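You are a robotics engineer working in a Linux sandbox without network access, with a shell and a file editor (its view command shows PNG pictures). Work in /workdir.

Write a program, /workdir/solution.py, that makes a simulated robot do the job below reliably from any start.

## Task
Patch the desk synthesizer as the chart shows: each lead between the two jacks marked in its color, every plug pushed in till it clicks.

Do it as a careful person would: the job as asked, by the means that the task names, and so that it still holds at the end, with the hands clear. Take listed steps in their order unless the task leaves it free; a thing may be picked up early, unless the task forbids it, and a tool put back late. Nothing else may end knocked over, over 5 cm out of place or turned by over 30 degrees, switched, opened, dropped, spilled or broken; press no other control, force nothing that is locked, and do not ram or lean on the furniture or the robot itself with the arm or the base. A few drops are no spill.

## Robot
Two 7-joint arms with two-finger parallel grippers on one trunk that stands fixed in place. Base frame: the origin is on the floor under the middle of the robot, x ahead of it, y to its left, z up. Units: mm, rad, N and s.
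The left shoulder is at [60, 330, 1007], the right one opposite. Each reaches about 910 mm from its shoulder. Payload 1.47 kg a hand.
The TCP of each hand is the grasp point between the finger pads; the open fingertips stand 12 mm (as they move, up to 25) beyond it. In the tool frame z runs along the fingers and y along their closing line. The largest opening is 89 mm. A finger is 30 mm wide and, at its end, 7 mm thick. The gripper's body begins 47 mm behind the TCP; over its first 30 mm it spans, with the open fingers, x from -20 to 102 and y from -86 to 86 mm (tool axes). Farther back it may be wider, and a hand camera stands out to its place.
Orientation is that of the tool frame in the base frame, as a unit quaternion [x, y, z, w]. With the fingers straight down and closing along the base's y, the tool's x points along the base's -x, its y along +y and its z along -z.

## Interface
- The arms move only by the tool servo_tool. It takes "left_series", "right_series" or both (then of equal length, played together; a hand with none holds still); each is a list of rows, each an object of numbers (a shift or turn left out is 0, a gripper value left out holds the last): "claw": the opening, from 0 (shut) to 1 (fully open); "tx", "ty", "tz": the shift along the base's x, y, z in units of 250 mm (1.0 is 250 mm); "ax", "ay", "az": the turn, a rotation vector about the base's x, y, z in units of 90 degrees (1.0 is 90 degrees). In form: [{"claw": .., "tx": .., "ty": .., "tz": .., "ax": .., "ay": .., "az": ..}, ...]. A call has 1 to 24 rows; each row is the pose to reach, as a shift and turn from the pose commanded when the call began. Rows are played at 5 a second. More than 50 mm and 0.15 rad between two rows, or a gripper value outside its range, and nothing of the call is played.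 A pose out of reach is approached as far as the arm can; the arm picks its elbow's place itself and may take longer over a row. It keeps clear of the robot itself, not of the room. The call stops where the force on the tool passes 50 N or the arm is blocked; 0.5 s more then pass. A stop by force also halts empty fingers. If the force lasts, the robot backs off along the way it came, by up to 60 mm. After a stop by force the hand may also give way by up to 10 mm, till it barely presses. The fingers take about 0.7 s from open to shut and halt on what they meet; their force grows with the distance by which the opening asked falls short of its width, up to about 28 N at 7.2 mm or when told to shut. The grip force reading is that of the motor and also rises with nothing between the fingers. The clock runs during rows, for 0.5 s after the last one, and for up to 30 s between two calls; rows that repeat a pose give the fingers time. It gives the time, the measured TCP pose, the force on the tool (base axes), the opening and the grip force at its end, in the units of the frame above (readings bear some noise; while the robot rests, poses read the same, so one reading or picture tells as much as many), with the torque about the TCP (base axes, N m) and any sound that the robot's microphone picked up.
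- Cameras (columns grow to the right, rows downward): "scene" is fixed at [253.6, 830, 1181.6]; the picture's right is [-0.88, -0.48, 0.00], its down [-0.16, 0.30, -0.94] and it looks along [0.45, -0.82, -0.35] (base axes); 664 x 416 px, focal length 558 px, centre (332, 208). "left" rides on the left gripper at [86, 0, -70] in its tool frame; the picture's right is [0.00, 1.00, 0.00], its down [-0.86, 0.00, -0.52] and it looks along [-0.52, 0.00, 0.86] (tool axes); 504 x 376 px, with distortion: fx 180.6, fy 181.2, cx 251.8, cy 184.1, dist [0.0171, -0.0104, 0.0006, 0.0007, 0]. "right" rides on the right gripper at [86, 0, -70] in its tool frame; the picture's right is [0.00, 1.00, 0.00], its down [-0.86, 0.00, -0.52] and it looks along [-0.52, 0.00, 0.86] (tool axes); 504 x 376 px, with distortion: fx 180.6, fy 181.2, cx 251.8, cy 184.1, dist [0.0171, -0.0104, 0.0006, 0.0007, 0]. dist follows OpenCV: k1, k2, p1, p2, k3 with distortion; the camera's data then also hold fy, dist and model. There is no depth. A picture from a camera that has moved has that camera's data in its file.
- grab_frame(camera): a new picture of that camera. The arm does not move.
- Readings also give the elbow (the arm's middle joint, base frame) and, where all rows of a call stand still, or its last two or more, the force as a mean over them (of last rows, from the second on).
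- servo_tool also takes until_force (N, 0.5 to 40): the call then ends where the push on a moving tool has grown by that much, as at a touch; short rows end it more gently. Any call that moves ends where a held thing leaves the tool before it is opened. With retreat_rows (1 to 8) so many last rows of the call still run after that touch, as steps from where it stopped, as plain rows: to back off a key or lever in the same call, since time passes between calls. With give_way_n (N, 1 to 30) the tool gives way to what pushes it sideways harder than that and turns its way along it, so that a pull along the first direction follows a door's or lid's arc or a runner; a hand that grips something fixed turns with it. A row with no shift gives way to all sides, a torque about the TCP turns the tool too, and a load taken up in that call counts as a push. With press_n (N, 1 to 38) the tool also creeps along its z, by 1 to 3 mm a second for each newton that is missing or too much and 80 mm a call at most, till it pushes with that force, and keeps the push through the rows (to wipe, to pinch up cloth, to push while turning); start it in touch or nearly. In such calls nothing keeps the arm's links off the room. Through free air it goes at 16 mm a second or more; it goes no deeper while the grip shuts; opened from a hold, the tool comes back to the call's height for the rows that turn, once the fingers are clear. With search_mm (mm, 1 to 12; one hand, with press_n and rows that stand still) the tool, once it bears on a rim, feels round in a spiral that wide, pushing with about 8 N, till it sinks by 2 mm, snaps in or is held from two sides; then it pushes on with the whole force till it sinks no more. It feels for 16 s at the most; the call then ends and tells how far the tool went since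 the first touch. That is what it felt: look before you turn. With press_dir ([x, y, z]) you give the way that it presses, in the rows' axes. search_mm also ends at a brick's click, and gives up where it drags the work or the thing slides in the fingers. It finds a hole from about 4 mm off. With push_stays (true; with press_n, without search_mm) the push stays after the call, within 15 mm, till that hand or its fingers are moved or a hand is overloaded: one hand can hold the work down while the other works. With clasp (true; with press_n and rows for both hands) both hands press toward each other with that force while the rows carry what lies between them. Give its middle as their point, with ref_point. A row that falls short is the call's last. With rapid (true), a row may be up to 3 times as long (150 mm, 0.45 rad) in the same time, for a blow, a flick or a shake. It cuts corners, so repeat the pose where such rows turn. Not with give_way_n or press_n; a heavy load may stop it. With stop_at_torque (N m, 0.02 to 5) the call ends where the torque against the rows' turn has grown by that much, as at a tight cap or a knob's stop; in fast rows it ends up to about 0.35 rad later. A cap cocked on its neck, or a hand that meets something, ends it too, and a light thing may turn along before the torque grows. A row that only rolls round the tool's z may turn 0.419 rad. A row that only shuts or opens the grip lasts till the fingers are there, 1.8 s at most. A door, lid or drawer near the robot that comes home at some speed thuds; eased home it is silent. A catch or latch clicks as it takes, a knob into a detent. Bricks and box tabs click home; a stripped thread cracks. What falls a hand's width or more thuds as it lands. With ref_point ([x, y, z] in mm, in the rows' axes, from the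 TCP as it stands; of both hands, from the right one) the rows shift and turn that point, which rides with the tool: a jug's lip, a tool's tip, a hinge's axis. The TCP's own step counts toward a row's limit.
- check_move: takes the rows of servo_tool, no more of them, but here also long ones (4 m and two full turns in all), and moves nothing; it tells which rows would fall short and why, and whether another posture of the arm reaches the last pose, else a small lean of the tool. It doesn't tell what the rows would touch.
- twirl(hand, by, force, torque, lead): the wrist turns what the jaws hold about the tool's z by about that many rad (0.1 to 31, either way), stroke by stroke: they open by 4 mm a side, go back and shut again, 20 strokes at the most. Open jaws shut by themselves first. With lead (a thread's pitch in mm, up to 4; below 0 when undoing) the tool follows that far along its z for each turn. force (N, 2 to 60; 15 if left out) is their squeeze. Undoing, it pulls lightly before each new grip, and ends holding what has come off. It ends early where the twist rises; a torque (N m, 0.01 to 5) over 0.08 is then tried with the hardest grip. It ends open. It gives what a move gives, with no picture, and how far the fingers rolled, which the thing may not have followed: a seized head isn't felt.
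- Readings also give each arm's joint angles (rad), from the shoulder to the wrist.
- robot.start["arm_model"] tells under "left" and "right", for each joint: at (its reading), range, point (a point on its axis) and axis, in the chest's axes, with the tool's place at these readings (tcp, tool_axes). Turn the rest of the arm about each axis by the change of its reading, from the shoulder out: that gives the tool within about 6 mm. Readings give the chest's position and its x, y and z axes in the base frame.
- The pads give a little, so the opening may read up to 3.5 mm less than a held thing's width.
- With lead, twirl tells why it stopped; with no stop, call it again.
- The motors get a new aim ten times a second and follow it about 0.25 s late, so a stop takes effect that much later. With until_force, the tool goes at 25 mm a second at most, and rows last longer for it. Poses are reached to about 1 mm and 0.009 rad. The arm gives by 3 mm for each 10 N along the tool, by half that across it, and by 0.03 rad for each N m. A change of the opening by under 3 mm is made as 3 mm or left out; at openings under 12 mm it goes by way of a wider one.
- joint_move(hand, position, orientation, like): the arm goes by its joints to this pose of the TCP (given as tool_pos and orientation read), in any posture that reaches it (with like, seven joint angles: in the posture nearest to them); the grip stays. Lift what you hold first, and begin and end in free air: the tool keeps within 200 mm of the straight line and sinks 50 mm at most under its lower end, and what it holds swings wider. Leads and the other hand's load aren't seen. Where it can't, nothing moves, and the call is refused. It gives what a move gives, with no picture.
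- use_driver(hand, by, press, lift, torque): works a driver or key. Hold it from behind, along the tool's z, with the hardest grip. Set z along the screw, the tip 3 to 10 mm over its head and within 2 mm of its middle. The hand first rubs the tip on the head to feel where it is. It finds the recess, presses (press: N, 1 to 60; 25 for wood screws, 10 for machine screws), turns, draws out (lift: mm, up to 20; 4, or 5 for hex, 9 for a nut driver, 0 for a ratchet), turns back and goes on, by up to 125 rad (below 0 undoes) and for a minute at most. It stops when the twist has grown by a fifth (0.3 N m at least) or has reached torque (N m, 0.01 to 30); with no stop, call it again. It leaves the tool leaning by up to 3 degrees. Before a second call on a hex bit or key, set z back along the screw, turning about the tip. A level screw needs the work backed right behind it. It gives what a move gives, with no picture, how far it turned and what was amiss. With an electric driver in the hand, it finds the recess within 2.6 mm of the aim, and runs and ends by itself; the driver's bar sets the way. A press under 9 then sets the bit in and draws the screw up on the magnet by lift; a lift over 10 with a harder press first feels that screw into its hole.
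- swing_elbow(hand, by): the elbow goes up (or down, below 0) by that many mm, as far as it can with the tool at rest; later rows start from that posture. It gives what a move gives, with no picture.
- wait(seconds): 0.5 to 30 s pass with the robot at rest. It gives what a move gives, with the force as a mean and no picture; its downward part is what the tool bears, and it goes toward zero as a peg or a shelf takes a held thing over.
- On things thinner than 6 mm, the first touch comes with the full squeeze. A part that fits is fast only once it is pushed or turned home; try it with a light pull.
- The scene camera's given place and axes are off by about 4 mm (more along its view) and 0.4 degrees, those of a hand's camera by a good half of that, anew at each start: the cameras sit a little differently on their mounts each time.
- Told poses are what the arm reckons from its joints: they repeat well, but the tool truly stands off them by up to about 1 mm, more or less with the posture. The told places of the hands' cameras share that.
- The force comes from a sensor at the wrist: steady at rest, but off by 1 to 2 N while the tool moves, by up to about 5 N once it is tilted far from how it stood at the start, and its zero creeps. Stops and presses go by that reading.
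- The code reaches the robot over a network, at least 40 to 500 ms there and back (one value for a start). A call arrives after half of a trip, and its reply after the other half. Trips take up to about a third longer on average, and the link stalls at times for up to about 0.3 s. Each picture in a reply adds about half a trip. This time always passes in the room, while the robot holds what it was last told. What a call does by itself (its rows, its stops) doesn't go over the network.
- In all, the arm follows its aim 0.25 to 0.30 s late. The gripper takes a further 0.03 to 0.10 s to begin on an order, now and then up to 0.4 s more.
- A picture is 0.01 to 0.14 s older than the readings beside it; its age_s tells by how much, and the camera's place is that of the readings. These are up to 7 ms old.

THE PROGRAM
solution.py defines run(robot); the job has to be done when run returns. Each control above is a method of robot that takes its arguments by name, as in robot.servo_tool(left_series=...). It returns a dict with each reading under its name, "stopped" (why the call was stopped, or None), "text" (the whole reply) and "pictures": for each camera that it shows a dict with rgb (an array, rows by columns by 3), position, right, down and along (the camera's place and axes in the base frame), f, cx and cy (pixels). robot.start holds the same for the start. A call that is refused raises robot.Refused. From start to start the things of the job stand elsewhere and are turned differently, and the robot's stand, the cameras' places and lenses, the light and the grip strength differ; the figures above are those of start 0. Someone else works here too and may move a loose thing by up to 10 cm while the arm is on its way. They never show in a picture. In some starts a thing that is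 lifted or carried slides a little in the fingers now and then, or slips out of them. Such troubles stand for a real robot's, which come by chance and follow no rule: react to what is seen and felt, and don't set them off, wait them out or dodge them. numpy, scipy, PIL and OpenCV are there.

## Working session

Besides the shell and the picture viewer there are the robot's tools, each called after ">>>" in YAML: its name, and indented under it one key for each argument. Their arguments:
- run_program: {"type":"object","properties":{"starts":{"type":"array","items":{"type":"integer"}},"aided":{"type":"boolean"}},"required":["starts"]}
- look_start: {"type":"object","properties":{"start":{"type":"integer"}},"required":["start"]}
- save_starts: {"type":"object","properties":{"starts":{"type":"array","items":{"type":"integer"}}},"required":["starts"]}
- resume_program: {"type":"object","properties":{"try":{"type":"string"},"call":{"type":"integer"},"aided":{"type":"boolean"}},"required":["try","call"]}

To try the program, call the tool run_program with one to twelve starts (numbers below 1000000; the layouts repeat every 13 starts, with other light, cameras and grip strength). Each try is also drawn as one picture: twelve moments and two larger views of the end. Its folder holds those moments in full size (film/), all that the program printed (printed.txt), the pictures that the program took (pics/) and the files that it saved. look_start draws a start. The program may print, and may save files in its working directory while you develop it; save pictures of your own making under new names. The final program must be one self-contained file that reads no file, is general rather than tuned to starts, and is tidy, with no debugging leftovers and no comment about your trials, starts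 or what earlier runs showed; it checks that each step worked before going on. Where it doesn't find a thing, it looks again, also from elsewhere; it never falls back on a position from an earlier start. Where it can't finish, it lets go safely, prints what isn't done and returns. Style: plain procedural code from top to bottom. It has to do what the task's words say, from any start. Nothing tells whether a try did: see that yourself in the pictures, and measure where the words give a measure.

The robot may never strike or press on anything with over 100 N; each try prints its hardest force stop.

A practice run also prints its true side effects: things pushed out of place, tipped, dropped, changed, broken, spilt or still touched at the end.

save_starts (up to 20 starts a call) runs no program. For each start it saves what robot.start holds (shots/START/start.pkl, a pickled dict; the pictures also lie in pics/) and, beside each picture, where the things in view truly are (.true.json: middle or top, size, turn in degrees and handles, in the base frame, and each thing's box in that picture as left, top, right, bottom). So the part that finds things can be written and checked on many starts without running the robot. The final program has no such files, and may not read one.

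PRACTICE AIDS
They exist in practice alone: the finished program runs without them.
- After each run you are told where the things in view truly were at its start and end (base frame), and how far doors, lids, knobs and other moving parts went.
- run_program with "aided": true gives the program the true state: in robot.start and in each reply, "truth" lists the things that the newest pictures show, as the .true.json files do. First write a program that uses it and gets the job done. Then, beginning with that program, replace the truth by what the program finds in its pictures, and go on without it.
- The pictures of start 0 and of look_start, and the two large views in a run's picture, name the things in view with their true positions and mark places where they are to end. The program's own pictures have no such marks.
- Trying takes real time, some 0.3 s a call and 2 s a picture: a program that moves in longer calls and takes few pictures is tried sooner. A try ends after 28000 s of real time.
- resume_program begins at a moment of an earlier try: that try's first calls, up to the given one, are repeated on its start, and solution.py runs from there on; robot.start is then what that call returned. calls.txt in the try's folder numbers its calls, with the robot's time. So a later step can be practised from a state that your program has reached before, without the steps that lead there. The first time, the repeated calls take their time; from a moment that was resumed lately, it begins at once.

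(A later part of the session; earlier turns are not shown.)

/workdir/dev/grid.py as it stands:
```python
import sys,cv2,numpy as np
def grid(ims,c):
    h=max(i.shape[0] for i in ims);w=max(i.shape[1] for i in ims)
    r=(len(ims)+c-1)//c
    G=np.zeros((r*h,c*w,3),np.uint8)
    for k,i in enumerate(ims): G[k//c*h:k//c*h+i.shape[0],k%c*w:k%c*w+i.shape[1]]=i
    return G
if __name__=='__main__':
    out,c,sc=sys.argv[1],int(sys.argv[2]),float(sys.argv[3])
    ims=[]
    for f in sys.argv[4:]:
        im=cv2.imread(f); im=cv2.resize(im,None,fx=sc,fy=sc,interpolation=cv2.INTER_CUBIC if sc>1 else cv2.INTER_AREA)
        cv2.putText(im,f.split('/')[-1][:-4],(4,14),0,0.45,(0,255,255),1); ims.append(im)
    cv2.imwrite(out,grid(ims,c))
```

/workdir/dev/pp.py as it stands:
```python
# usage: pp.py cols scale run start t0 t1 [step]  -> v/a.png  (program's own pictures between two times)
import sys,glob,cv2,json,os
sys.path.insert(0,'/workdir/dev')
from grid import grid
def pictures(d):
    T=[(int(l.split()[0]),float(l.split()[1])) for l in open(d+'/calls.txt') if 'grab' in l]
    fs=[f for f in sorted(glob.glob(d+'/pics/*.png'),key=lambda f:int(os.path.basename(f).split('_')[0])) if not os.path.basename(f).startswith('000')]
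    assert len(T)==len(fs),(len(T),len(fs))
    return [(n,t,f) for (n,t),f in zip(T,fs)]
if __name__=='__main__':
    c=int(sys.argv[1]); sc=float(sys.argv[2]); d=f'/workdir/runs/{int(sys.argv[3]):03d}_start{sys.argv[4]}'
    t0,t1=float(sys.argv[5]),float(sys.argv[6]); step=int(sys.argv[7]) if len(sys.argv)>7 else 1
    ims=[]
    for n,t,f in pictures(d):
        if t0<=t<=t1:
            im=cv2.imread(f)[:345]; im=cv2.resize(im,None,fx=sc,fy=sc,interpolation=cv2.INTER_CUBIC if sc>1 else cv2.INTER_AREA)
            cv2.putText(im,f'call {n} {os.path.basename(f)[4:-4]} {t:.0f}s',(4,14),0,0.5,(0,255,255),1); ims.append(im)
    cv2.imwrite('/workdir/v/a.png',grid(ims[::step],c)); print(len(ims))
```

>>> run_program:
  starts: [202,203,206,219,215,216]

```text
start 202: the program ran to its end; ended at 1014 s after 662 calls; force stops 0; side effects: none; picture: runs/052_start202/film.png
truly, at the start (base frame, mm): red patch lead middle [744.0, 294.0, 744.0]; red plug middle [826.0, 362.0, 746.0], turned -61.0 degrees; red plug middle [844.0, 328.0, 746.0], turned -62.0 degrees; blue patch lead middle [587.0, -467.0, 743.0]; blue plug middle [687.0, -428.0, 746.0], turned -79.0 degrees; blue plug middle [694.0, -468.0, 746.0], turned -79.0 degrees; green patch lead middle [744.0, 263.0, 745.0]; green plug middle [849.0, 247.0, 746.0], turned -109.0 degrees; green plug middle [835.0, 208.0, 746.0], turned -112.0 degrees; yellow patch lead middle [619.0, -238.0, 743.0]; yellow plug middle [725.0, -234.0, 746.0], turned -98.0 degrees; yellow plug middle [720.0, -273.0, 746.0], turned -98.0 degrees; orange patch lead middle [639.0, 320.0, 743.0]; orange plug middle [709.0, 401.0, 746.0], turned -52.0 degrees; orange plug middle [734.0, 369.0, 746.0],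 turned -52.0 degrees; purple patch lead middle [661.0, -329.0, 743.0]
truly, at the end (base frame, mm): red patch lead middle [668.0, 47.0, 884.0]; red plug middle [689.0, -64.0, 808.0], turned 67.0 degrees; red plug middle [637.0, 155.0, 808.0], turned 67.0 degrees; blue patch lead middle [708.0, 101.0, 877.0]; blue plug middle [682.0, 140.0, 808.0], turned -72.0 degrees; blue plug middle [639.0, 88.0, 808.0], turned -59.0 degrees; green patch lead middle [715.0, 58.0, 851.0]; green plug middle [641.0, 54.0, 808.0], turned -106.0 degrees; green plug middle [686.0, 4.0, 808.0], turned -118.0 degrees; yellow patch lead middle [701.0, -114.0, 897.0]; yellow plug middle [691.0, -132.0, 808.0], turned 131.0 degrees; yellow plug middle [645.0, -82.0, 808.0], turned 101.0 degrees; orange patch lead middle [678.0, -48.0, 893.0]; orange plug middle [642.0, 20.0, 808.0], turned -127.0 degrees; orange plug middle [647.0, -116.0, 809.0], turned -106.0 degrees; purple patch lead middle [687.0, -38.0, 888.0]
green lead: the fingers missed the cable
All leads are patched as the chart shows.

start 203: the program ran to its end; ended at 999 s after 672 calls; force stops 0; side effects: none; picture: runs/052_start203/film.png
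truly, at the start (base frame, mm): red patch lead middle [768.0, 152.0, 743.0]; red plug middle [827.0, 146.0, 746.0], turned -56.0 degrees; red plug middle [849.0, 112.0, 746.0], turned -56.0 degrees; blue patch lead middle [737.0, -472.0, 744.0]; blue plug middle [840.0, -512.0, 746.0], turned -123.0 degrees; blue plug middle [804.0, -553.0, 746.0], turned -125.0 degrees; green patch lead middle [630.0, 118.0, 743.0]; green plug middle [721.0, 174.0, 746.0], turned -69.0 degrees; green plug middle [735.0, 137.0, 746.0], turned -69.0 degrees; yellow patch lead middle [644.0, -336.0, 743.0]; yellow plug middle [746.0, -369.0, 746.0], turned -97.0 degrees; orange patch lead middle [756.0, 347.0, 743.0]; orange plug middle [855.0, 306.0, 746.0], turned -124.0 degrees; orange plug middle [833.0, 272.0, 746.0], turned -124.0 degrees; purple patch lead middle [706.0, -440.0, 743.0]; purple plug middle [811.0, -421.0, 746.0], turned -91.0 degrees
truly, at the end (base frame, mm): red patch lead middle [718.0, -43.0, 894.0]; red plug middle [695.0, -69.0, 819.0], turned 77.0 degrees; red plug middle [642.0, -6.0, 808.0], turned 66.0 degrees; blue patch lead middle [716.0, -40.0, 879.0]; blue plug middle [646.0, -74.0, 808.0], turned 114.0 degrees; blue plug middle [687.0, -21.0, 808.0], turned 116.0 degrees; green patch lead middle [704.0, -121.0, 874.0]; green plug middle [648.0, -108.0, 808.0], turned -109.0 degrees; green plug middle [695.0, -156.0, 808.0], turned -70.0 degrees; yellow patch lead middle [656.0, -384.0, 743.0]; yellow plug middle [759.0, -388.0, 746.0], turned -83.0 degrees; orange patch lead middle [756.0, 347.0, 743.0]; orange plug middle [855.0, 306.0, 746.0], turned -124.0 degrees; orange plug middle [833.0, 272.0, 746.0], turned -124.0 degrees; purple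 patch lead middle [686.0, -449.0, 743.0]; purple plug middle [799.0, -421.0, 746.0], turned -85.0 degrees
green lead: it has to be laid out and taken again
green lead: a hand could not get to its place
red lead: it has to be laid out and taken again
red lead: it has to be laid out and taken again
red lead: a hand could not get to its place
red lead: the pin did not find its hole
red lead: the fingers missed the plug
red lead: the jack does not show at its place
red lead: the fingers missed the plug
red lead: the fingers missed the plug
Stopped: the fingers missed the plug.
Not done: red lead (0 of 2 plugs in), orange lead (0 of 2 plugs in), yellow lead (0 of 2 plugs in), purple lead (0 of 2 plugs in)

start 206: the program ran to its end; ended at 941 s after 654 calls; force stops 0; side effects: none; picture: runs/052_start206/film.png
truly, at the start (base frame, mm): red patch lead middle [705.0, 251.0, 743.0]; red plug middle [811.0, 263.0, 746.0], turned -95.0 degrees; red plug middle [808.0, 223.0, 746.0], turned -95.0 degrees; blue patch lead middle [767.0, -477.0, 747.0]; blue plug middle [873.0, -489.0, 746.0], turned -109.0 degrees; blue plug middle [860.0, -527.0, 746.0], turned -109.0 degrees; green patch lead middle [650.0, 121.0, 743.0]; green plug middle [744.0, 171.0, 746.0], turned -73.0 degrees; green plug middle [755.0, 132.0, 746.0], turned -73.0 degrees; yellow patch lead middle [707.0, -413.0, 743.0]; yellow plug middle [792.0, -350.0, 746.0], turned -62.0 degrees; yellow plug middle [811.0, -385.0, 746.0], turned -62.0 degrees; orange patch lead middle [506.0, 299.0, 742.0]; orange plug middle [609.0, 328.0, 746.0], turned -85.0 degrees; orange plug middle [613.0, 288.0, 746.0], turned -85.0 degrees; purple patch lead middle [633.0, -496.0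, 743.0]
truly, at the end (base frame, mm): red patch lead middle [660.0, -58.0, 879.0]; red plug middle [604.0, 45.0, 808.0], turned -120.0 degrees; red plug middle [660.0, -173.0, 808.0], turned -112.0 degrees; blue patch lead middle [673.0, -12.0, 880.0]; blue plug middle [649.0, 31.0, 808.0], turned -70.0 degrees; blue plug middle [608.0, -22.0, 808.0], turned -72.0 degrees; green patch lead middle [684.0, -62.0, 868.0]; green plug middle [657.0, -105.0, 808.0], turned 73.0 degrees; green plug middle [610.0, -56.0, 808.0], turned 51.0 degrees; yellow patch lead middle [671.0, -214.0, 901.0]; yellow plug middle [618.0, -192.0, 808.0], turned -47.0 degrees; yellow plug middle [664.0, -241.0, 808.0], turned -70.0 degrees; orange patch lead middle [647.0, -157.0, 894.0]; orange plug middle [612.0, -90.0, 808.0], turned -124.0 degrees; orange plug middle [620.0, -226.0, 808.0], turned -91.0 degrees; purple patch lead middle [656.0, -152.0, 892.0]
All leads are patched as the chart shows.

start 219: the program ran to its end; ended at 985 s after 681 calls; force stops 0; side effects: none; picture: runs/052_start219/film.png
truly, at the start (base frame, mm): red patch lead middle [705.0, 251.0, 743.0]; red plug middle [811.0, 263.0, 746.0], turned -95.0 degrees; red plug middle [808.0, 223.0, 746.0], turned -95.0 degrees; blue patch lead middle [767.0, -477.0, 747.0]; blue plug middle [873.0, -489.0, 746.0], turned -109.0 degrees; blue plug middle [860.0, -527.0, 746.0], turned -109.0 degrees; green patch lead middle [650.0, 121.0, 743.0]; green plug middle [744.0, 171.0, 746.0], turned -73.0 degrees; green plug middle [755.0, 132.0, 746.0], turned -73.0 degrees; yellow patch lead middle [707.0, -413.0, 743.0]; yellow plug middle [792.0, -350.0, 746.0], turned -62.0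 degrees; yellow plug middle [811.0, -385.0, 746.0], turned -62.0 degrees; orange patch lead middle [506.0, 299.0, 742.0]; orange plug middle [609.0, 328.0, 746.0], turned -85.0 degrees; orange plug middle [613.0, 288.0, 746.0], turned -85.0 degrees; purple patch lead middle [633.0, -496.0, 743.0]
truly, at the end (base frame, mm): red patch lead middle [660.0, -58.0, 879.0]; red plug middle [604.0, 45.0, 808.0], turned -121.0 degrees; red plug middle [660.0, -173.0, 808.0], turned -111.0 degrees; blue patch lead middle [673.0, -11.0, 880.0]; blue plug middle [649.0, 31.0, 808.0], turned -67.0 degrees; blue plug middle [608.0, -22.0, 808.0], turned -73.0 degrees; green patch lead middle [684.0, -65.0, 866.0]; green plug middle [657.0, -105.0, 808.0], turned 72.0 degrees; green plug middle [610.0, -56.0, 808.0], turned 46.0 degrees; yellow patch lead middle [672.0, -209.0, 896.0]; yellow plug middle [617.0, -192.0, 808.0], turned -58.0 degrees; yellow plug middle [664.0, -241.0, 808.0], turned -75.0 degrees; orange patch lead middle [648.0, -156.0, 894.0]; orange plug middle [612.0, -90.0, 808.0], turned -119.0 degrees; orange plug middle [620.0, -226.0, 808.0], turned -90.0 degrees; purple patch lead middle [656.0, -150.0, 892.0]
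All leads are patched as the chart shows.

start 215: the program ran to its end; ended at 950 s after 665 calls; force stops 0; side effects: none; picture: runs/052_start215/film.png
truly, at the start (base frame, mm): red patch lead middle [744.0, 294.0, 744.0]; red plug middle [826.0, 363.0, 746.0], turned -61.0 degrees; red plug middle [844.0, 328.0, 746.0], turned -62.0 degrees; blue patch lead middle [588.0, -467.0, 743.0]; blue plug middle [687.0, -428.0, 746.0], turned -79.0 degrees; blue plug middle [695.0, -467.0, 746.0], turned -79.0 degrees; green patch lead middle [744.0, 264.0, 745.0]; green plug middle [849.0, 247.0, 746.0], turned -109.0 degrees; green plug middle [835.0, 208.0, 746.0], turned -112.0 degrees; yellow patch lead middle [619.0, -238.0, 743.0]; yellow plug middle [726.0, -234.0, 746.0], turned -98.0 degrees; yellow plug middle [720.0, -273.0, 746.0], turned -98.0 degrees; orange patch lead middle [639.0, 320.0, 743.0]; orange plug middle [709.0, 401.0, 746.0], turned -52.0 degrees; orange plug middle [734.0, 370.0, 746.0], turned -52.0 degrees; purple patch lead middle [661.0, -328.0, 743.0]
truly, at the end (base frame, mm): red patch lead middle [669.0, 48.0, 883.0]; red plug middle [689.0, -63.0, 808.0], turned 65.0 degrees; red plug middle [637.0, 156.0, 808.0], turned 67.0 degrees; blue patch lead middle [710.0, 100.0, 872.0]; blue plug middle [681.0, 140.0, 809.0], turned -34.0 degrees; blue plug middle [639.0, 88.0, 808.0], turned -52.0 degrees; green patch lead middle [714.0, 58.0, 846.0]; green plug middle [641.0, 54.0, 808.0], turned -106.0 degrees; green plug middle [686.0, 4.0, 808.0], turned -118.0 degrees; yellow patch lead middle [713.0, -108.0, 889.0]; yellow plug middle [691.0, -131.0, 808.0], turned 123.0 degrees; yellow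 plug middle [645.0, -82.0, 808.0], turned 108.0 degrees; orange patch lead middle [675.0, -48.0, 896.0]; orange plug middle [642.0, 20.0, 808.0], turned -123.0 degrees; orange plug middle [647.0, -116.0, 808.0], turned -110.0 degrees; purple patch lead middle [682.0, -50.0, 891.0]
All leads are patched as the chart shows.

start 216: the program ran to its end; ended at 1233 s after 784 calls; force stops 0; side effects: none; picture: runs/052_start216/film.png
truly, at the start (base frame, mm): red patch lead middle [768.0, 152.0, 743.0]; red plug middle [827.0, 146.0, 746.0], turned -56.0 degrees; red plug middle [849.0, 112.0, 746.0], turned -56.0 degrees; blue patch lead middle [737.0, -472.0, 744.0]; blue plug middle [840.0, -512.0, 746.0], turned -123.0 degrees; blue plug middle [804.0, -553.0, 746.0], turned -125.0 degrees; green patch lead middle [630.0, 118.0, 743.0]; green plug middle [721.0, 174.0, 746.0], turned -69.0 degrees; green plug middle [735.0, 137.0, 746.0], turned -69.0 degrees; yellow patch lead middle [644.0, -336.0, 743.0]; yellow plug middle [751.0, -330.0, 746.0], turned -97.0 degrees; yellow plug middle [746.0, -369.0, 746.0], turned -97.0 degrees; orange patch lead middle [756.0, 347.0, 743.0]; orange plug middle [855.0, 306.0, 746.0], turned -124.0 degrees; orange plug middle [833.0, 272.0, 746.0], turned -124.0 degrees; purple patch lead middle [706.0, -440.0, 743.0]
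truly, at the end (base frame, mm): red patch lead middle [666.0, -49.0, 880.0]; red plug middle [642.0, 57.0, 808.0], turned -126.0 degrees; red plug middle [654.0, -168.0, 809.0], turned -118.0 degrees; blue patch lead middle [709.0, -9.0, 870.0]; blue plug middle [632.0, -10.0, 808.0], turned 103.0 degrees; blue plug middle [683.0, 34.0, 809.0], turned 109.0 degrees; green patch lead middle [677.0, -64.0, 877.0]; green plug middle [627.0, -44.0, 808.0], turned -114.0 degrees; green plug middle [664.0, -100.0, 808.0], turned -86.0 degrees; yellow patch lead middle [660.0, -217.0, 897.0]; yellow plug middle [645.0, -235.0, 808.0], turned 113.0 degrees; yellow plug middle [608.0, -178.0, 808.0], turned 112.0 degrees; orange patch lead middle [644.0, -150.0, 897.0]; orange plug middle [623.0, -77.0, 808.0], turned -125.0 degrees; orange plug middle [604.0, -212.0, 808.0], turned -133.0 degrees; purple patch lead middle [661.0, -146.0, 884.0]
green lead: the fingers missed the cable
green lead: it has to be laid out and taken again
red lead: it has to be laid out and taken again
All leads are patched as the chart shows.
```

```bash
cd /workdir; cp dev/final_c.py solution.py; grep -n -v 'look \|push \|lying\|hanging\|posture\| design\| chart' runs/052_start203/log.txt | cut -c1-260 | sed -n 1,75p
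```

```text
1:   7.1 bent left [0.197, 0.03, -0.225, 2.33, 0.143, 0.175, -0.161] [120.9, 330.2, 1297.9]
4:  12.1 bent left [-0.002, 0.393, -0.442, 2.532, -1.045, -1.407, 0.305] [216.0, 353.0, 1259.9]
6:  19.8 bent right [0.187, 0.03, -0.216, 2.334, 0.117, 0.169, -0.136] [121.0, -330.1, 1298.1]
9:  24.9 bent right [-0.01, 0.387, -0.429, 2.538, -1.04, -1.403, 0.3] [215.0, -353.0, 1260.1]
17:  37.2 panel [675.29, -100.66, 795.39] -8.04 [-0.01, -0.03, -0.93] [-0.07, -0.02, 0.02] [0.0, 0.0, 0.0] [0.0, 0.0, 0.0] [21] 0.09
18:  37.2 panel [675.19, -100.38, 795.37] -8.0 [-0.01, -0.03, -0.94] [-0.06, -0.02, 0.02] [0.0, 0.0, 0.0] [0.0, 0.0, 0.0] [19] 0.06
19:  37.2 panel [675.16, -100.46, 795.32] -8.03 [-0.01, -0.04, -0.96] [-0.06, -0.03, 0.02] [0.0, 0.0, 0.0] [0.0, 0.0, 0.0] [16] 0.08
20:  37.2 panel [675.47, -100.52, 795.17] -7.97 [0.04, -0.02, -0.76] [-0.1, 0.0, 0.06] [0.0, 0.0, 0.0] [0.0, 0.0, 0.0] [21, 20, 18] 0.1
21:  37.2 found panel 59
34:  67.4 panel [671.85, -101.65, 796.37] -8.05 [2.07, 0.97, -3.09] [0.04, -0.08, 0.01] [-0.87, -1.64, -4.31] [0.28, -0.12, -0.09] [7, 13, 13, 21, 9, 8, 13, 12, 19, 9] 0.24
35:  67.4 survey 124
36:  67.4 casts [1.0499999523162842, 1.0, 0.8899999856948853] [1.1100000143051147, 1.0, 0.8399999737739563]
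39:  67.4 FAR 833.63 722.44
41:  67.4 hold left green 0.22 102.26 50.06 4.0 1 True [628.0, 146.0, 741.67] [0.97, 0.26, 0.0]
43:  67.4 hold right green -3.13 inf 43.54 20.0 -1 False [566.0, 82.0, 741.67] [0.87, -0.5, 0.0]
44:  74.4 bent left [-0.044, 0.028, 0.014, 2.339, 0.091, 0.159, -0.113] [121.1, 331.9, 1297.9]
48:  75.2 hold left green -0.01 83.05 52.3 4.0 1 True [644.0, 146.0, 741.67] [0.97, 0.26, 0.0]
52:  78.0 hold left green -0.01 83.09 52.3 4.0 1 True [644.0, 146.0, 741.67] [0.94, 0.34, 0.0]
56:  87.6 near0 69 1.0
57:  87.6 near [6.71, 2.27, 3.0] [0.94, 0.34, 0.0] 0.9962983
58:  92.7    ! servo_tool stopped in row 2 (left hand): the force on the tool changed by as much as was asked; the c None
59:  92.7 touch [-0.53, 0.62, 0.84] [0.0, -0.2, 0.9]
60:  93.7 picked 3.5
61:  99.5 raised 3.2 [0.1, -0.4, 0.1]
63: 107.9 lifted 3.2 [0.8, -0.3, 0.0] [-0.182, -0.103, 0.017, 1.571, 0.459, 1.159, -1.759]
64: 107.9 TROUBLE green it has to be laid out and taken again 3.2 89.0
68: 112.8 put down 228.35
77: 148.2 panel [672.03, -101.45, 796.7] -8.04 [0.0, -0.0, -0.0] [-0.0, 0.0, -0.0] [-0.0, -0.01, -0.06] [-0.01, 0.01, -0.01] [15] 0.12
78: 148.2 panel [671.91, -101.43, 796.69] -8.02 [-0.0, -0.0, -0.0] [0.0, 0.0, 0.0] [-0.0, -0.01, -0.09] [-0.0, 0.0, -0.0] [15] 0.11
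79: 148.2 panel [671.93, -101.14, 796.68] -8.09 [-0.0, 0.0, -0.0] [-0.0, -0.0, -0.0] [-0.0, -0.04, -0.24] [-0.01, 0.0, -0.0] [13] 0.11
80: 148.2 panel [672.0, -101.32, 796.69] -8.09 [0.0, 0.0, -0.0] [-0.0, -0.0, -0.0] [0.0, -0.0, -0.01] [-0.02, 0.01, -0.04] [15, 15, 13] 0.14
81: 148.2 found panel 43
83: 148.2 hold left green -0.02 83.05 51.91 4.0 1 True [644.0, 146.0, 741.99] [0.94, 0.34, 0.0]
85: 148.2 hold right green -3.08 inf 43.75 20.0 -1 False [566.0, 82.0, 741.99] [0.87, -0.5, 0.0]
86: 155.3 bent left [0.349, 0.031, -0.372, 2.334, 0.168, 0.166, -0.178] [120.9, 327.9, 1297.9]
90: 156.5 hold left green 0.89 130.94 233.2 4.0 1 False [694.0, 322.0, 741.99] [0.77, -0.64, 0.0]
94: 164.0 near0 85 0.98
95: 164.0 near [4.17, -3.62, 3.0] [0.71, -0.71, 0.0] 0.9720797
96: 168.5    ! servo_tool stopped in row 2 (left hand): the force on the tool changed by as much as was asked; the c None
97: 168.5 touch [0.31, 0.03, 0.62] [0.0, 0.3, 0.4]
98: 169.5 picked 3.2
99: 171.1 raised 3.2 [0.1, -0.1, 0.1]
101: 177.4 lifted 3.2 [0.6, -0.3, -0.2] [0.019, -0.115, -0.122, 1.588, 0.405, 1.122, -1.705]
111: 196.7 legs [211.98]
112: 202.2 caught 12.2 [-13.04, 0.22, 12.75] [-0.98, -0.0, 0.21] from pinch [-4.52, 9.06, -239.79] [-0.32, -0.23, -0.92]
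114: 206.3 hole [-0.24, 0.12, -0.0] 6
116: 208.0 insert right 5 19.05 [-0.246, 0.688, 0.841, 2.231, -2.759, 1.129, 2.517]
117: 212.9    ! servo_tool stopped in row 5 (right hand): the force on the tool changed by as much as was asked; the  None
118: 212.9 down [-0.15, 0.18, 13.62] [0.0, -0.2, 0.1]
119: 215.8    ! servo_tool stopped in row 10 (right hand): it sank and bears again, or is held from two sides; the co None
120: 215.8 search [-1.65, 0.08, 6.52] [0.4, 0.0, 0.7]
125: 220.7    ! servo_tool None snap
127: 228.0 short [(array([-7.77023658, -2.32597926, 21.8       ]), array([-0.00238675,  0.00457065,  0.14968248]))] [[-0.19, 0.358, 0.693, 2.449, -3.061, 0.967, 2.88]]
128: 228.8 short [(array([-8.17023658, -1.92597926, 20.4       ]), array([-0.00415004,  0.00402252,  0.14571204]))] [[-0.028, 0.316, 0.538, 2.447, -3.065, 0.958, 2.948]]
129: 228.8 TROUBLE green a hand could not get to its place 3.2 19.5
132: 233.4 short [(array([  72.8, -250.5,   93.5]), array([-0.0003977 , -0.00139294,  0.0073384 ]))] [[-1.501, 0.065, 1.997, 2.704, -3.063, 0.911, 3.047]]
133: 234.4 short [(array([  71.4, -244.6,   89.8]), array([ 0.00373283, -0.00174945,  0.01838422]))] [[-1.292, 0.237, 1.738, 2.71, -3.06, 0.908, 2.864]]
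134: 235.4 short [(array([  69.3, -239.4,   86.8]), array([ 0.00884581, -0.00765238,  0.02680331]))] [[-1.264, 0.513, 1.637, 2.714, -3.054, 0.904, 2.574]]
135: 236.4 short [(array([  67.4, -229.6,   82. ]), array([ 0.01594056, -0.01339111,  0.02609837]))] [[-1.318, 1.082, 1.525, 2.724, -3.053, 0.906, 1.981]]
136: 241.7 bent right [-0.572, 0.351, 0.143, 2.56, -1.091, -1.241, 0.185] [189.9, -405.0, 1264.0]
144: 254.3 panel [671.79, -101.23, 796.69] -8.04 [0.0, -0.0, -0.0] [-0.0, -0.0, -0.0] [-0.0, -0.03, -0.18] [-0.01, 0.01, -0.0] [14] 0.15
145: 254.3 panel [671.7, -101.02, 796.7] -8.05 [-0.0, 0.0, 0.0] [0.0, -0.0, 0.0] [-0.0, 0.0, -0.01] [-0.0, -0.0, 0.0] [13] 0.11
146: 254.3 panel [672.03, -101.06, 796.69] -8.09 [-0.0, 0.0, 0.0] [-0.0, 0.0, 0.0] [-0.0, -0.03, -0.19] [-0.0, 0.0, -0.0] [13] 0.09
147: 254.3 panel [671.84, -101.01, 796.68] -8.03 [0.0, 0.0, -0.0] [-0.0, 0.0, -0.0] [0.0, -0.01, -0.06] [-0.01, 0.03, 0.01] [15, 13, 14] 0.15
148: 254.3 found panel 42
157: 267.3 legs [211.98, 67.92]
158: 272.0 caught 12.2 [-12.67, 0.29, 12.6] [-0.98, -0.0, 0.21] from pinch [16.97, -53.34, -78.44] [0.09, -0.26, -0.96]
160: 275.9 hole [0.09, -0.19, -0.0] 4
162: 277.7 insert right 6 19.02 [0.199, 0.927, 0.346, 2.096, 0.276, -1.285, -0.309]
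163: 282.6    ! servo_tool stopped in row 6 (right hand): the force on the tool changed by as much as was asked; the  None
164: 282.6 down [-0.77, -0.05, 13.66] [0.2, 0.0, -0.2]
165: 285.5    ! servo_tool stopped in row 10 (right hand): it sank and bears again, or is held from two sides; the co None
166: 285.5 search [-1.57, -0.45, 6.06] [0.7, 0.3, 0.0]
170: 289.5    ! servo_tool None snap
177: 315.0 hold right blue 0.92 132.34 178.38 8.0 1 False [700.0, -476.0, 741.98] [0.64, -0.77, 0.0]
```

View /workdir/runs/052_start203/film.png

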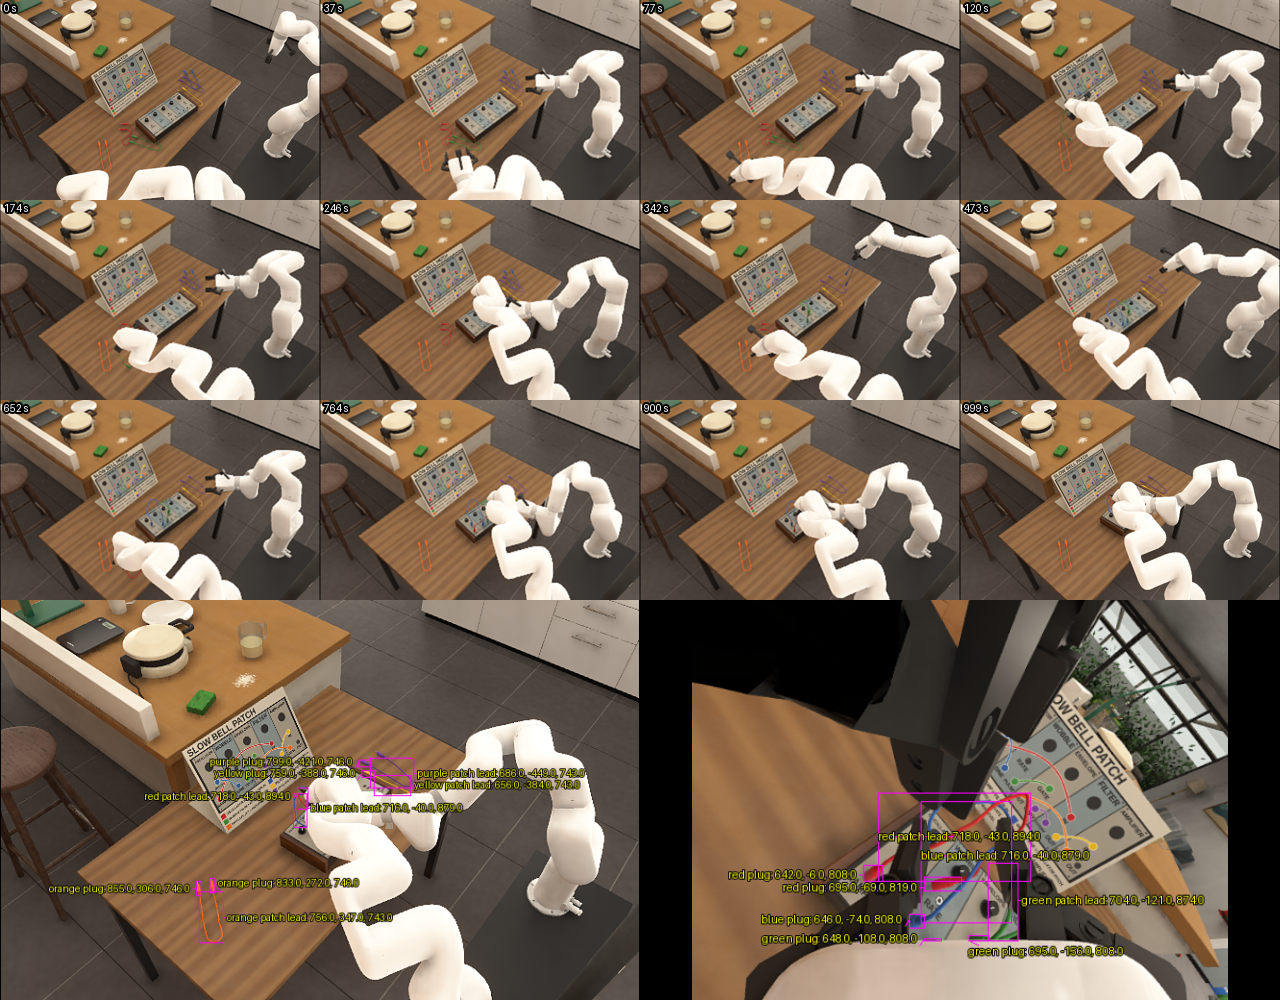

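```bash
cd /workdir && grep -n -v 'look \|push \|lying\|hanging\| design\| chart\|near0\| hold \|stopped in row [0-9]* (.* hand): the force on the tool changed\|it sank' runs/052_start203/log.txt | awk -F: '$1>185' | grep -v 'panel \[.*\] [0-9.]*$' | cut -c1-230; grep 'panel \[.*,.*\] [0-9.]*$' runs/052_start203/log.txt | awk 'NR%4==0' | cut -c1-50;  sed -n 100,113p runs/052_start203/log.txt | cut -c1-200
```

```text
187: 328.4 near [4.24, -4.24, 0.0] [0.71, -0.71, 0.0] 0.932824
189: 332.8 touch [0.79, 0.31, -0.66] [0.8, -0.2, 0.7]
190: 333.8 picked 2.9
191: 335.4 raised 2.9 [1.2, -0.2, 0.4]
193: 345.0 lifted 2.9 [1.0, -0.5, 0.0] [-0.785, -0.012, 0.225, 1.543, 0.815, 1.23, -2.297]
194: 349.0 bent left [-0.002, 0.394, -0.442, 2.531, -1.045, -1.41, 0.305] [216.0, 353.0, 1259.0]
195: 349.0 posture left [-0.002, 0.394, -0.442, 2.531, -1.045, -1.41, 0.305] [216.0, 353.0, 1259.0]
205: 369.7 legs [214.11]
206: 374.7 caught 12.5 [-11.55, 0.27, 13.96] [-0.95, -0.0, 0.31] from pinch [0.53, -15.72, -243.96] [0.03, 0.03, -1.0]
208: 378.4 hole [0.37, -0.47, -0.0] 7
210: 380.1 insert left 4 -10.98 [0.827, 0.831, -0.168, 2.082, 0.386, -0.991, 0.03]
211: 385.1 down [-0.29, -0.31, 9.65] [-3.5, 2.4, 4.1]
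216: 390.1    ! servo_tool None snap
226: 411.9 legs [214.11, 78.32]
227: 416.5 caught 12.8 [-11.82, 0.63, 13.21] [-0.96, 0.0, 0.27] from pinch [11.09, 34.74, -102.12] [0.09, 0.17, -0.98]
229: 420.1 hole [0.33, -0.61, 0.0] 2
231: 421.9 insert left 0 -10.98 [0.733, 0.901, -0.258, 2.002, 0.209, -1.005, 0.15]
232: 426.9 down [-0.31, 0.24, 9.61] [-1.8, 0.1, 3.3]
237: 431.8    ! servo_tool None snap
241: 456.2 posture left [0.216, 0.452, -0.667, 2.522, -1.009, -1.492, 0.363] [228.1, 326.0, 1252.9]
246: 461.7 bent left [0.059, 0.028, -0.089, 2.334, 0.112, 0.168, -0.133] [121.0, 331.0, 1298.1]
247: 461.7 posture left [0.059, 0.028, -0.089, 2.334, 0.112, 0.168, -0.133] [121.0, 331.0, 1298.1]
255: 471.2 near [2.54, -5.44, 0.0] [0.57, -0.82, 0.0] 0.6582572
257: 476.0 touch [0.3, 0.64, 0.58] [-0.1, 0.1, 0.9]
258: 477.0 picked 2.9
259: 478.6 raised 2.9 [-0.1, 0.0, 0.4]
261: 485.0 lifted 2.9 [0.3, -0.2, 0.2] [-0.042, -0.099, 0.215, 1.59, 0.278, 1.016, -1.403]
262: 489.3 bent right [0.01, 0.387, -0.454, 2.536, -1.044, -1.403, 0.305] [215.0, -351.2, 1259.9]
263: 489.3 posture right [0.01, 0.387, -0.454, 2.536, -1.044, -1.403, 0.305] [215.0, -351.2, 1259.9]
273: 505.8 legs [150.26]
274: 505.8 TROUBLE red it has to be laid out and taken again 2.9 70.1
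277: 512.6 posture right [-0.112, 0.375, -0.328, 2.536, -1.063, -1.375, 0.283] [210.9, -363.9, 1261.1]
278: 512.6 put down 268.99
286: 549.8 posture right [-0.079, 0.38, -0.365, 2.531, -1.059, -1.381, 0.295] [212.0, -361.0, 1260.9]
291: 549.8 found panel 33
296: 552.1 posture left [-1.14, 0.07, 1.089, 2.33, -0.134, 0.173, 0.059] [121.2, 350.9, 1298.1]
304: 560.9 near [0.67, 0.76, 3.0] [0.71, -0.71, 0.0] 0.9922459
306: 565.4 touch [0.11, -0.75, 0.54] [-0.6, 0.3, 1.1]
307: 566.4 picked 3.2
308: 568.0 raised 3.2 [-0.5, 0.3, 0.1]
310: 574.7 lifted 3.2 [0.3, 0.1, -0.2] [-1.513, 0.504, 1.97, 1.539, -0.394, 1.161, -1.107]
311: 575.8 posture right [-0.079, 0.379, -0.363, 2.532, -1.061, -1.381, 0.293] [212.1, -360.8, 1261.1]
321: 592.9 legs [163.06]
322: 592.9 TROUBLE red it has to be laid out and taken again 3.2 70.1
325: 599.3 posture right [-0.182, 0.363, -0.253, 2.545, -1.058, -1.351, 0.26] [207.0, -370.1, 1262.9]
326: 599.3 put down 268.76
334: 637.5 posture right [-0.127, 0.368, -0.304, 2.548, -1.044, -1.365, 0.257] [209.0, -365.1, 1262.0]
339: 637.5 found panel 34
344: 643.7 bent left [-0.108, 0.03, 0.079, 2.334, 0.089, 0.168, -0.113] [121.1, 332.0, 1298.0]
345: 643.7 posture left [-0.108, 0.03, 0.079, 2.334, 0.089, 0.168, -0.113] [121.1, 332.0, 1298.0]
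353: 652.4 near [-7.31, 0.17, 3.0] [0.94, -0.34, 0.0] 0.7393251
355: 657.5 touch [0.09, 0.64, 0.61] [-0.2, 0.0, 0.6]
356: 658.5 picked 3.2
357: 660.0 raised 3.2 [-0.1, 0.4, 0.0]
359: 666.8 lifted 3.2 [0.4, 0.2, -0.2] [-0.248, -0.11, 0.082, 1.581, 0.463, 1.148, -1.754]
360: 667.9 posture right [-0.134, 0.37, -0.305, 2.538, -1.061, -1.365, 0.274] [209.0, -365.9, 1262.3]
370: 685.4 legs [168.22]
371: 691.4 caught 12.5 [-11.87, 0.22, 12.62] [-0.98, -0.0, 0.21] from pinch [4.36, -3.66, -192.29] [-0.07, -0.63, -0.77]
373: 696.3 hole [-0.51, 0.02, -0.0] 3
375: 698.0 insert right 1 19.07 [0.84, 0.648, -0.129, 1.895, -2.41, 0.82, 2.806]
376: 703.0 down [0.48, -0.32, 9.31] [-0.6, -1.4, 4.1]
382: 709.0    ! servo_tool None snap
384: 716.5 short [(array([-52.99739488, -23.17178495,  -1.50408472]), array([ 0.00132149,  0.00425035, -0.00246514])), (array([ -11.78794269, -125.06528171,   38.52370919]), array([ 0.03142666, -0.03024805,  0.40949208]))] [[0.04,
385: 717.5 short [(array([-46.69739488, -19.67178495,  -1.10408472]), array([ 0.00224972,  0.00284819, -0.0005224 ])), (array([ -10.68794269, -122.76528171,   36.82370919]), array([ 0.0316604 , -0.03014412,  0.41218891]))] [[0.044
386: 717.5 TROUBLE red a hand could not get to its place 3.2 20.8
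389: 728.6 bent right [-0.565, 0.351, 0.138, 2.56, -1.086, -1.243, 0.187] [189.9, -403.9, 1264.0]
390: 728.6 posture right [-0.565, 0.351, 0.138, 2.56, -1.086, -1.243, 0.187] [189.9, -403.9, 1264.0]
396: 740.7 posture right [-0.489, 0.344, 0.063, 2.56, -1.077, -1.257, 0.201] [192.1, -397.0, 1264.9]
401: 740.7 found panel 33
411: 754.6 legs [168.22, 108.73]
412: 761.0 caught 11.5 [-11.1, -0.66, 12.7] [-0.98, -0.0, 0.21] from pinch [22.0, -32.82, -129.04] [-0.02, -0.68, -0.73]
414: 765.8 hole [-0.1, -0.1, 0.0] 2
416: 767.4 insert right 9 19.04 [0.175, 0.853, 0.171, 2.241, 0.126, -1.319, -0.138]
418: 771.9 down [0.04, -0.03, 18.67] [0.3, -0.3, -1.4]
419: 789.1 search [-5.16, 3.67, 18.37] [0.2, -3.0, 4.0]
421: 794.5 down [-5.66, -0.93, 18.37] [-0.4, 0.2, -1.5]
422: 811.7 search [-10.76, 1.47, 18.07] [-2.4, -3.2, 4.6]
424: 817.1 down [5.34, 1.07, 18.17] [-0.7, 0.1, 1.1]
426: 824.3 search [10.04, 1.07, 13.17] [-0.5, 0.4, 1.0]
427: 826.7 TROUBLE red the pin did not find its hole 3.2 11.5
430: 831.5 posture right [-0.318, 0.353, -0.113, 2.553, -1.065, -1.309, 0.232] [200.9, -383.1, 1263.9]
436: 845.5 posture right [-0.272, 0.353, -0.159, 2.552, -1.065, -1.319, 0.237] [202.1, -378.0, 1264.0]
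441: 845.5 found panel 32
451: 859.6 legs [168.22, 116.91]
452: 864.9 caught 0.0 [-10.82, 0.52, 14.42] [-0.95, -0.0, 0.31] from pinch [41.77, -79.32, -113.12] [0.24, -0.15, -0.96]
453: 864.9 TROUBLE red the fingers missed the plug 2.9 0.0
456: 870.5 posture right [-0.326, 0.354, -0.106, 2.548, -1.075, -1.311, 0.23] [201.1, -384.0, 1263.9]
462: 883.5 posture right [-0.271, 0.361, -0.168, 2.539, -1.082, -1.328, 0.257] [204.1, -379.1, 1263.0]
467: 883.5 found panel 34
477: 897.3 legs [168.22, 117.17]
478: 902.5 caught 12.8 [-11.3, 0.68, 13.94] [-0.95, 0.01, 0.31] from pinch [30.81, -73.42, -121.91] [0.21, -0.16, -0.96]
479: 905.1 short [(array([ 4.25512122, -3.56762378,  9.36933077]), array([ 0.00570144, -0.02213101, -0.0114961 ])), (array([-0.38151312, -0.32291475, -0.33416873]), array([-0.00162779, -0.00145836, -0.00084572]))] [[0.284, 0.494, 
481: 907.9 hole [-26.55, -19.34, 0.0] 2
482: 907.9 TROUBLE red the jack does not show at its place 3.2 12.8
485: 912.4 short [(array([ -9.3819118 ,   1.59813057, -12.2       ]), array([-0.00324409,  0.02981645, -0.00280835]))] [[0.216, 0.408, 0.154, 2.604, 0.197, -1.155, -0.089]]
486: 915.4 posture right [-0.309, 0.347, -0.126, 2.548, -1.072, -1.304, 0.241] [200.1, -380.9, 1265.1]
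487: 918.8 short [(array([4.04471073, 6.63668917, 6.9889072 ]), array([ 0.00714705, -0.01354579,  0.01466018]))] [[-0.148, 0.281, 0.55, 1.864, -0.079, 0.529, -1.073]]
493: 932.0 posture right [-0.36, 0.349, -0.07, 2.55, -1.077, -1.293, 0.227] [198.0, -386.0, 1265.2]
498: 932.0 found panel 34
507: 947.3 legs [168.22, 30.84]
508: 952.1 short [(array([10.15362173,  3.70669253, -2.24731719]), array([-0.04276333,  0.05219225, -0.03927009]))] [[0.209, 0.511, 0.251, 2.297, -0.148, -0.993, -0.677]]
509: 954.3 caught 0.0 [-11.71, 7.16, 16.12] [-0.98, 0.01, 0.18] from pinch [1.81, -35.05, -46.36] [0.28, -0.49, -0.83]
510: 954.3 TROUBLE red the fingers missed the plug 2.9 0.0
513: 957.4 short [(array([-16.3547912 ,  -1.09608888,  -0.8       ]), array([ 0.06808905, -0.06085154,  0.06186603]))] [[0.241, 0.216, 0.241, 2.503, -0.009, -0.796, -0.677]]
514: 961.0 posture right [-0.405, 0.351, -0.026, 2.552, -1.08, -1.288, 0.222] [196.9, -390.0, 1264.0]
520: 973.5 posture right [-0.445, 0.351, 0.012, 2.548, -1.093, -1.274, 0.213] [196.0, -394.0, 1264.0]
525: 973.5 found panel 32
534: 989.0 legs [168.22, 32.23]
535: 993.8 short [(array([ 9.20015123,  2.25241193, -3.09720007]), array([-0.04446894,  0.05356683, -0.03818155]))] [[0.173, 0.55, 0.302, 2.299, -0.11, -1.049, -0.77]]
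536: 995.9 caught 0.0 [-14.02, 3.88, 17.42] [-0.97, 0.0, 0.23] from pinch [7.34, -35.02, -50.11] [0.35, -0.48, -0.81]
537: 995.9 TROUBLE red the fingers missed the plug 2.9 0.0
540: 995.9 TROUBLE fatal the fingers missed the plug
  37.2 panel [675.47, -100.52, 795.17] -7.97 [0.04
 148.2 panel [671.93, -101.14, 796.68] -8.09 [-0.0
 254.3 panel [672.03, -101.06, 796.69] -8.09 [-0.0
 549.8 panel [672.01, -101.14, 796.68] -8.07 [-0.0
 637.5 panel [672.05, -101.17, 796.68] -8.11 [0.0,
 740.7 panel [671.91, -101.21, 796.69] -8.1 [-0.0,
 845.5 panel [671.91, -101.26, 796.67] -8.12 [0.0,
 883.5 panel [672.13, -101.01, 796.69] -8.09 [-0.0
 932.0 panel [703.1, -155.24, 796.68] 3.27 [0.0, -
 973.5 panel [703.19, -155.24, 796.69] 3.27 [-0.0,
 177.4 look 35 left up_green
 177.4 lifted 3.2 [0.6, -0.3, -0.2] [0.019, -0.115, -0.122, 1.588, 0.405, 1.122, -1.705]
 178.6 posture right [-0.042, 0.38, -0.4, 2.536, -1.051, -1.388, 0.293] [213.1, -356.9, 1260.9]
 187.5 look 36 right far_green
 189.8 look 37 right far_green
 189.8 hanging green [644.75, 38.96, 1000.58] [-0.28, -0.2, -0.94] 0.05 [-3.25, -1.04, -1.42]
 189.8 hanging green [644.59, 38.82, 1000.75] [-0.23, -0.15, -0.96] 0.02 [-6.41, -7.18, 19.75]
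 191.8 look 38 right close_green
 194.8 look 39 right close_green
 196.7 look 40 right close_green
 196.7 hanging green [645.15, 38.88, 1000.21] [-0.32, -0.23, -0.92] 0.04 [-2.6, -0.08, -0.37]
 196.7 legs [211.98]
 202.2 caught 12.2 [-13.04, 0.22, 12.75] [-0.98, -0.0, 0.21] from pinch [-4.52, 9.06, -239.79] [-0.32, -0.23, -0.92]
 206.3 look 41 right above_green
```

```bash
cd /workdir && ls runs/052_start203/*.pkl | wc -l; sed -n 402,420p runs/052_start203/log.txt | cut -c1-160; sed -n 470,480p runs/052_start203/log.txt | cut -c1-420; python dev/pp.py 3 0.92 52 203 744 830 1; cp v/a.png v/b.png; python dev/pp.py 3 0.92 52 203 846 909 1
```

```text
186
 745.4 look 133 right far_red
 747.9 look 134 right far_red
 747.9 hanging red [628.71, 16.56, 870.64] [0.2, -0.51, -0.84] 0.11 [0.52, 1.11, -0.43]
 747.9 hanging red [628.51, 43.35, 897.83] [0.24, -0.4, -0.88] 0.18 [-2.68, -5.1, -6.24]
 749.8 look 135 right close_red
 752.7 look 136 right close_red
 754.6 look 137 right close_red
 754.6 hanging red [628.83, 14.91, 868.44] [-0.02, -0.68, -0.73] 0.08 [3.12, 4.35, 0.79]
 754.6 hanging red [629.56, 33.66, 884.71] [0.16, -0.52, -0.84] 0.24 [0.85, -6.9, -0.94]
 754.6 legs [168.22, 108.73]
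 761.0 caught 11.5 [-11.1, -0.66, 12.7] [-0.98, -0.0, 0.21] from pinch [22.0, -32.82, -129.04] [-0.02, -0.68, -0.73]
 765.8 look 138 right above_red
 765.8 hole [-0.1, -0.1, 0.0] 2
 767.4 look 139 right hover_red
 767.4 insert right 9 19.04 [0.175, 0.853, 0.171, 2.241, 0.126, -1.319, -0.138]
 771.9    ! servo_tool stopped in row 4 (right hand): the force on the tool changed by as much as was asked; the  None
 771.9 down [0.04, -0.03, 18.67] [0.3, -0.3, -1.4]
 789.1 search [-5.16, 3.67, 18.37] [0.2, -3.0, 4.0]
 794.5    ! servo_tool stopped in row 4 (right hand): the force on the tool changed by as much as was asked; the  None
 890.5 hanging red [635.35, -27.28, 878.69] [0.15, -0.23, -0.96] 0.09 [1.15, 2.28, -1.38]
 890.5 hanging red [627.23, 50.79, 907.32] [0.17, -0.4, -0.9] 0.12 [-3.98, -0.65, 3.25]
 892.5 look 159 right close_red
 895.4 look 160 right close_red
 897.3 look 161 right close_red
 897.3 hanging red [638.23, -25.71, 874.56] [0.21, -0.16, -0.96] 0.05 [-3.13, -1.43, 7.87]
 897.3 hanging red [638.65, -25.07, 873.81] [0.19, -0.14, -0.97] 0.07 [6.3, 5.21, -13.88]
 897.3 legs [168.22, 117.17]
 902.5 caught 12.8 [-11.3, 0.68, 13.94] [-0.95, 0.01, 0.31] from pinch [30.81, -73.42, -121.91] [0.21, -0.16, -0.96]
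 905.1 short [(array([ 4.25512122, -3.56762378,  9.36933077]), array([ 0.00570144, -0.02213101, -0.0114961 ])), (array([-0.38151312, -0.32291475, -0.33416873]), array([-0.00162779, -0.00145836, -0.00084572]))] [[0.284, 0.494, 0.197, 2.604, 0.291, -1.208, -0.113], [0.237, 0.372, 0.428, 1.773, -0.379, 0.531, -0.588]]
 907.9 look 162 right above_red
9
19
```

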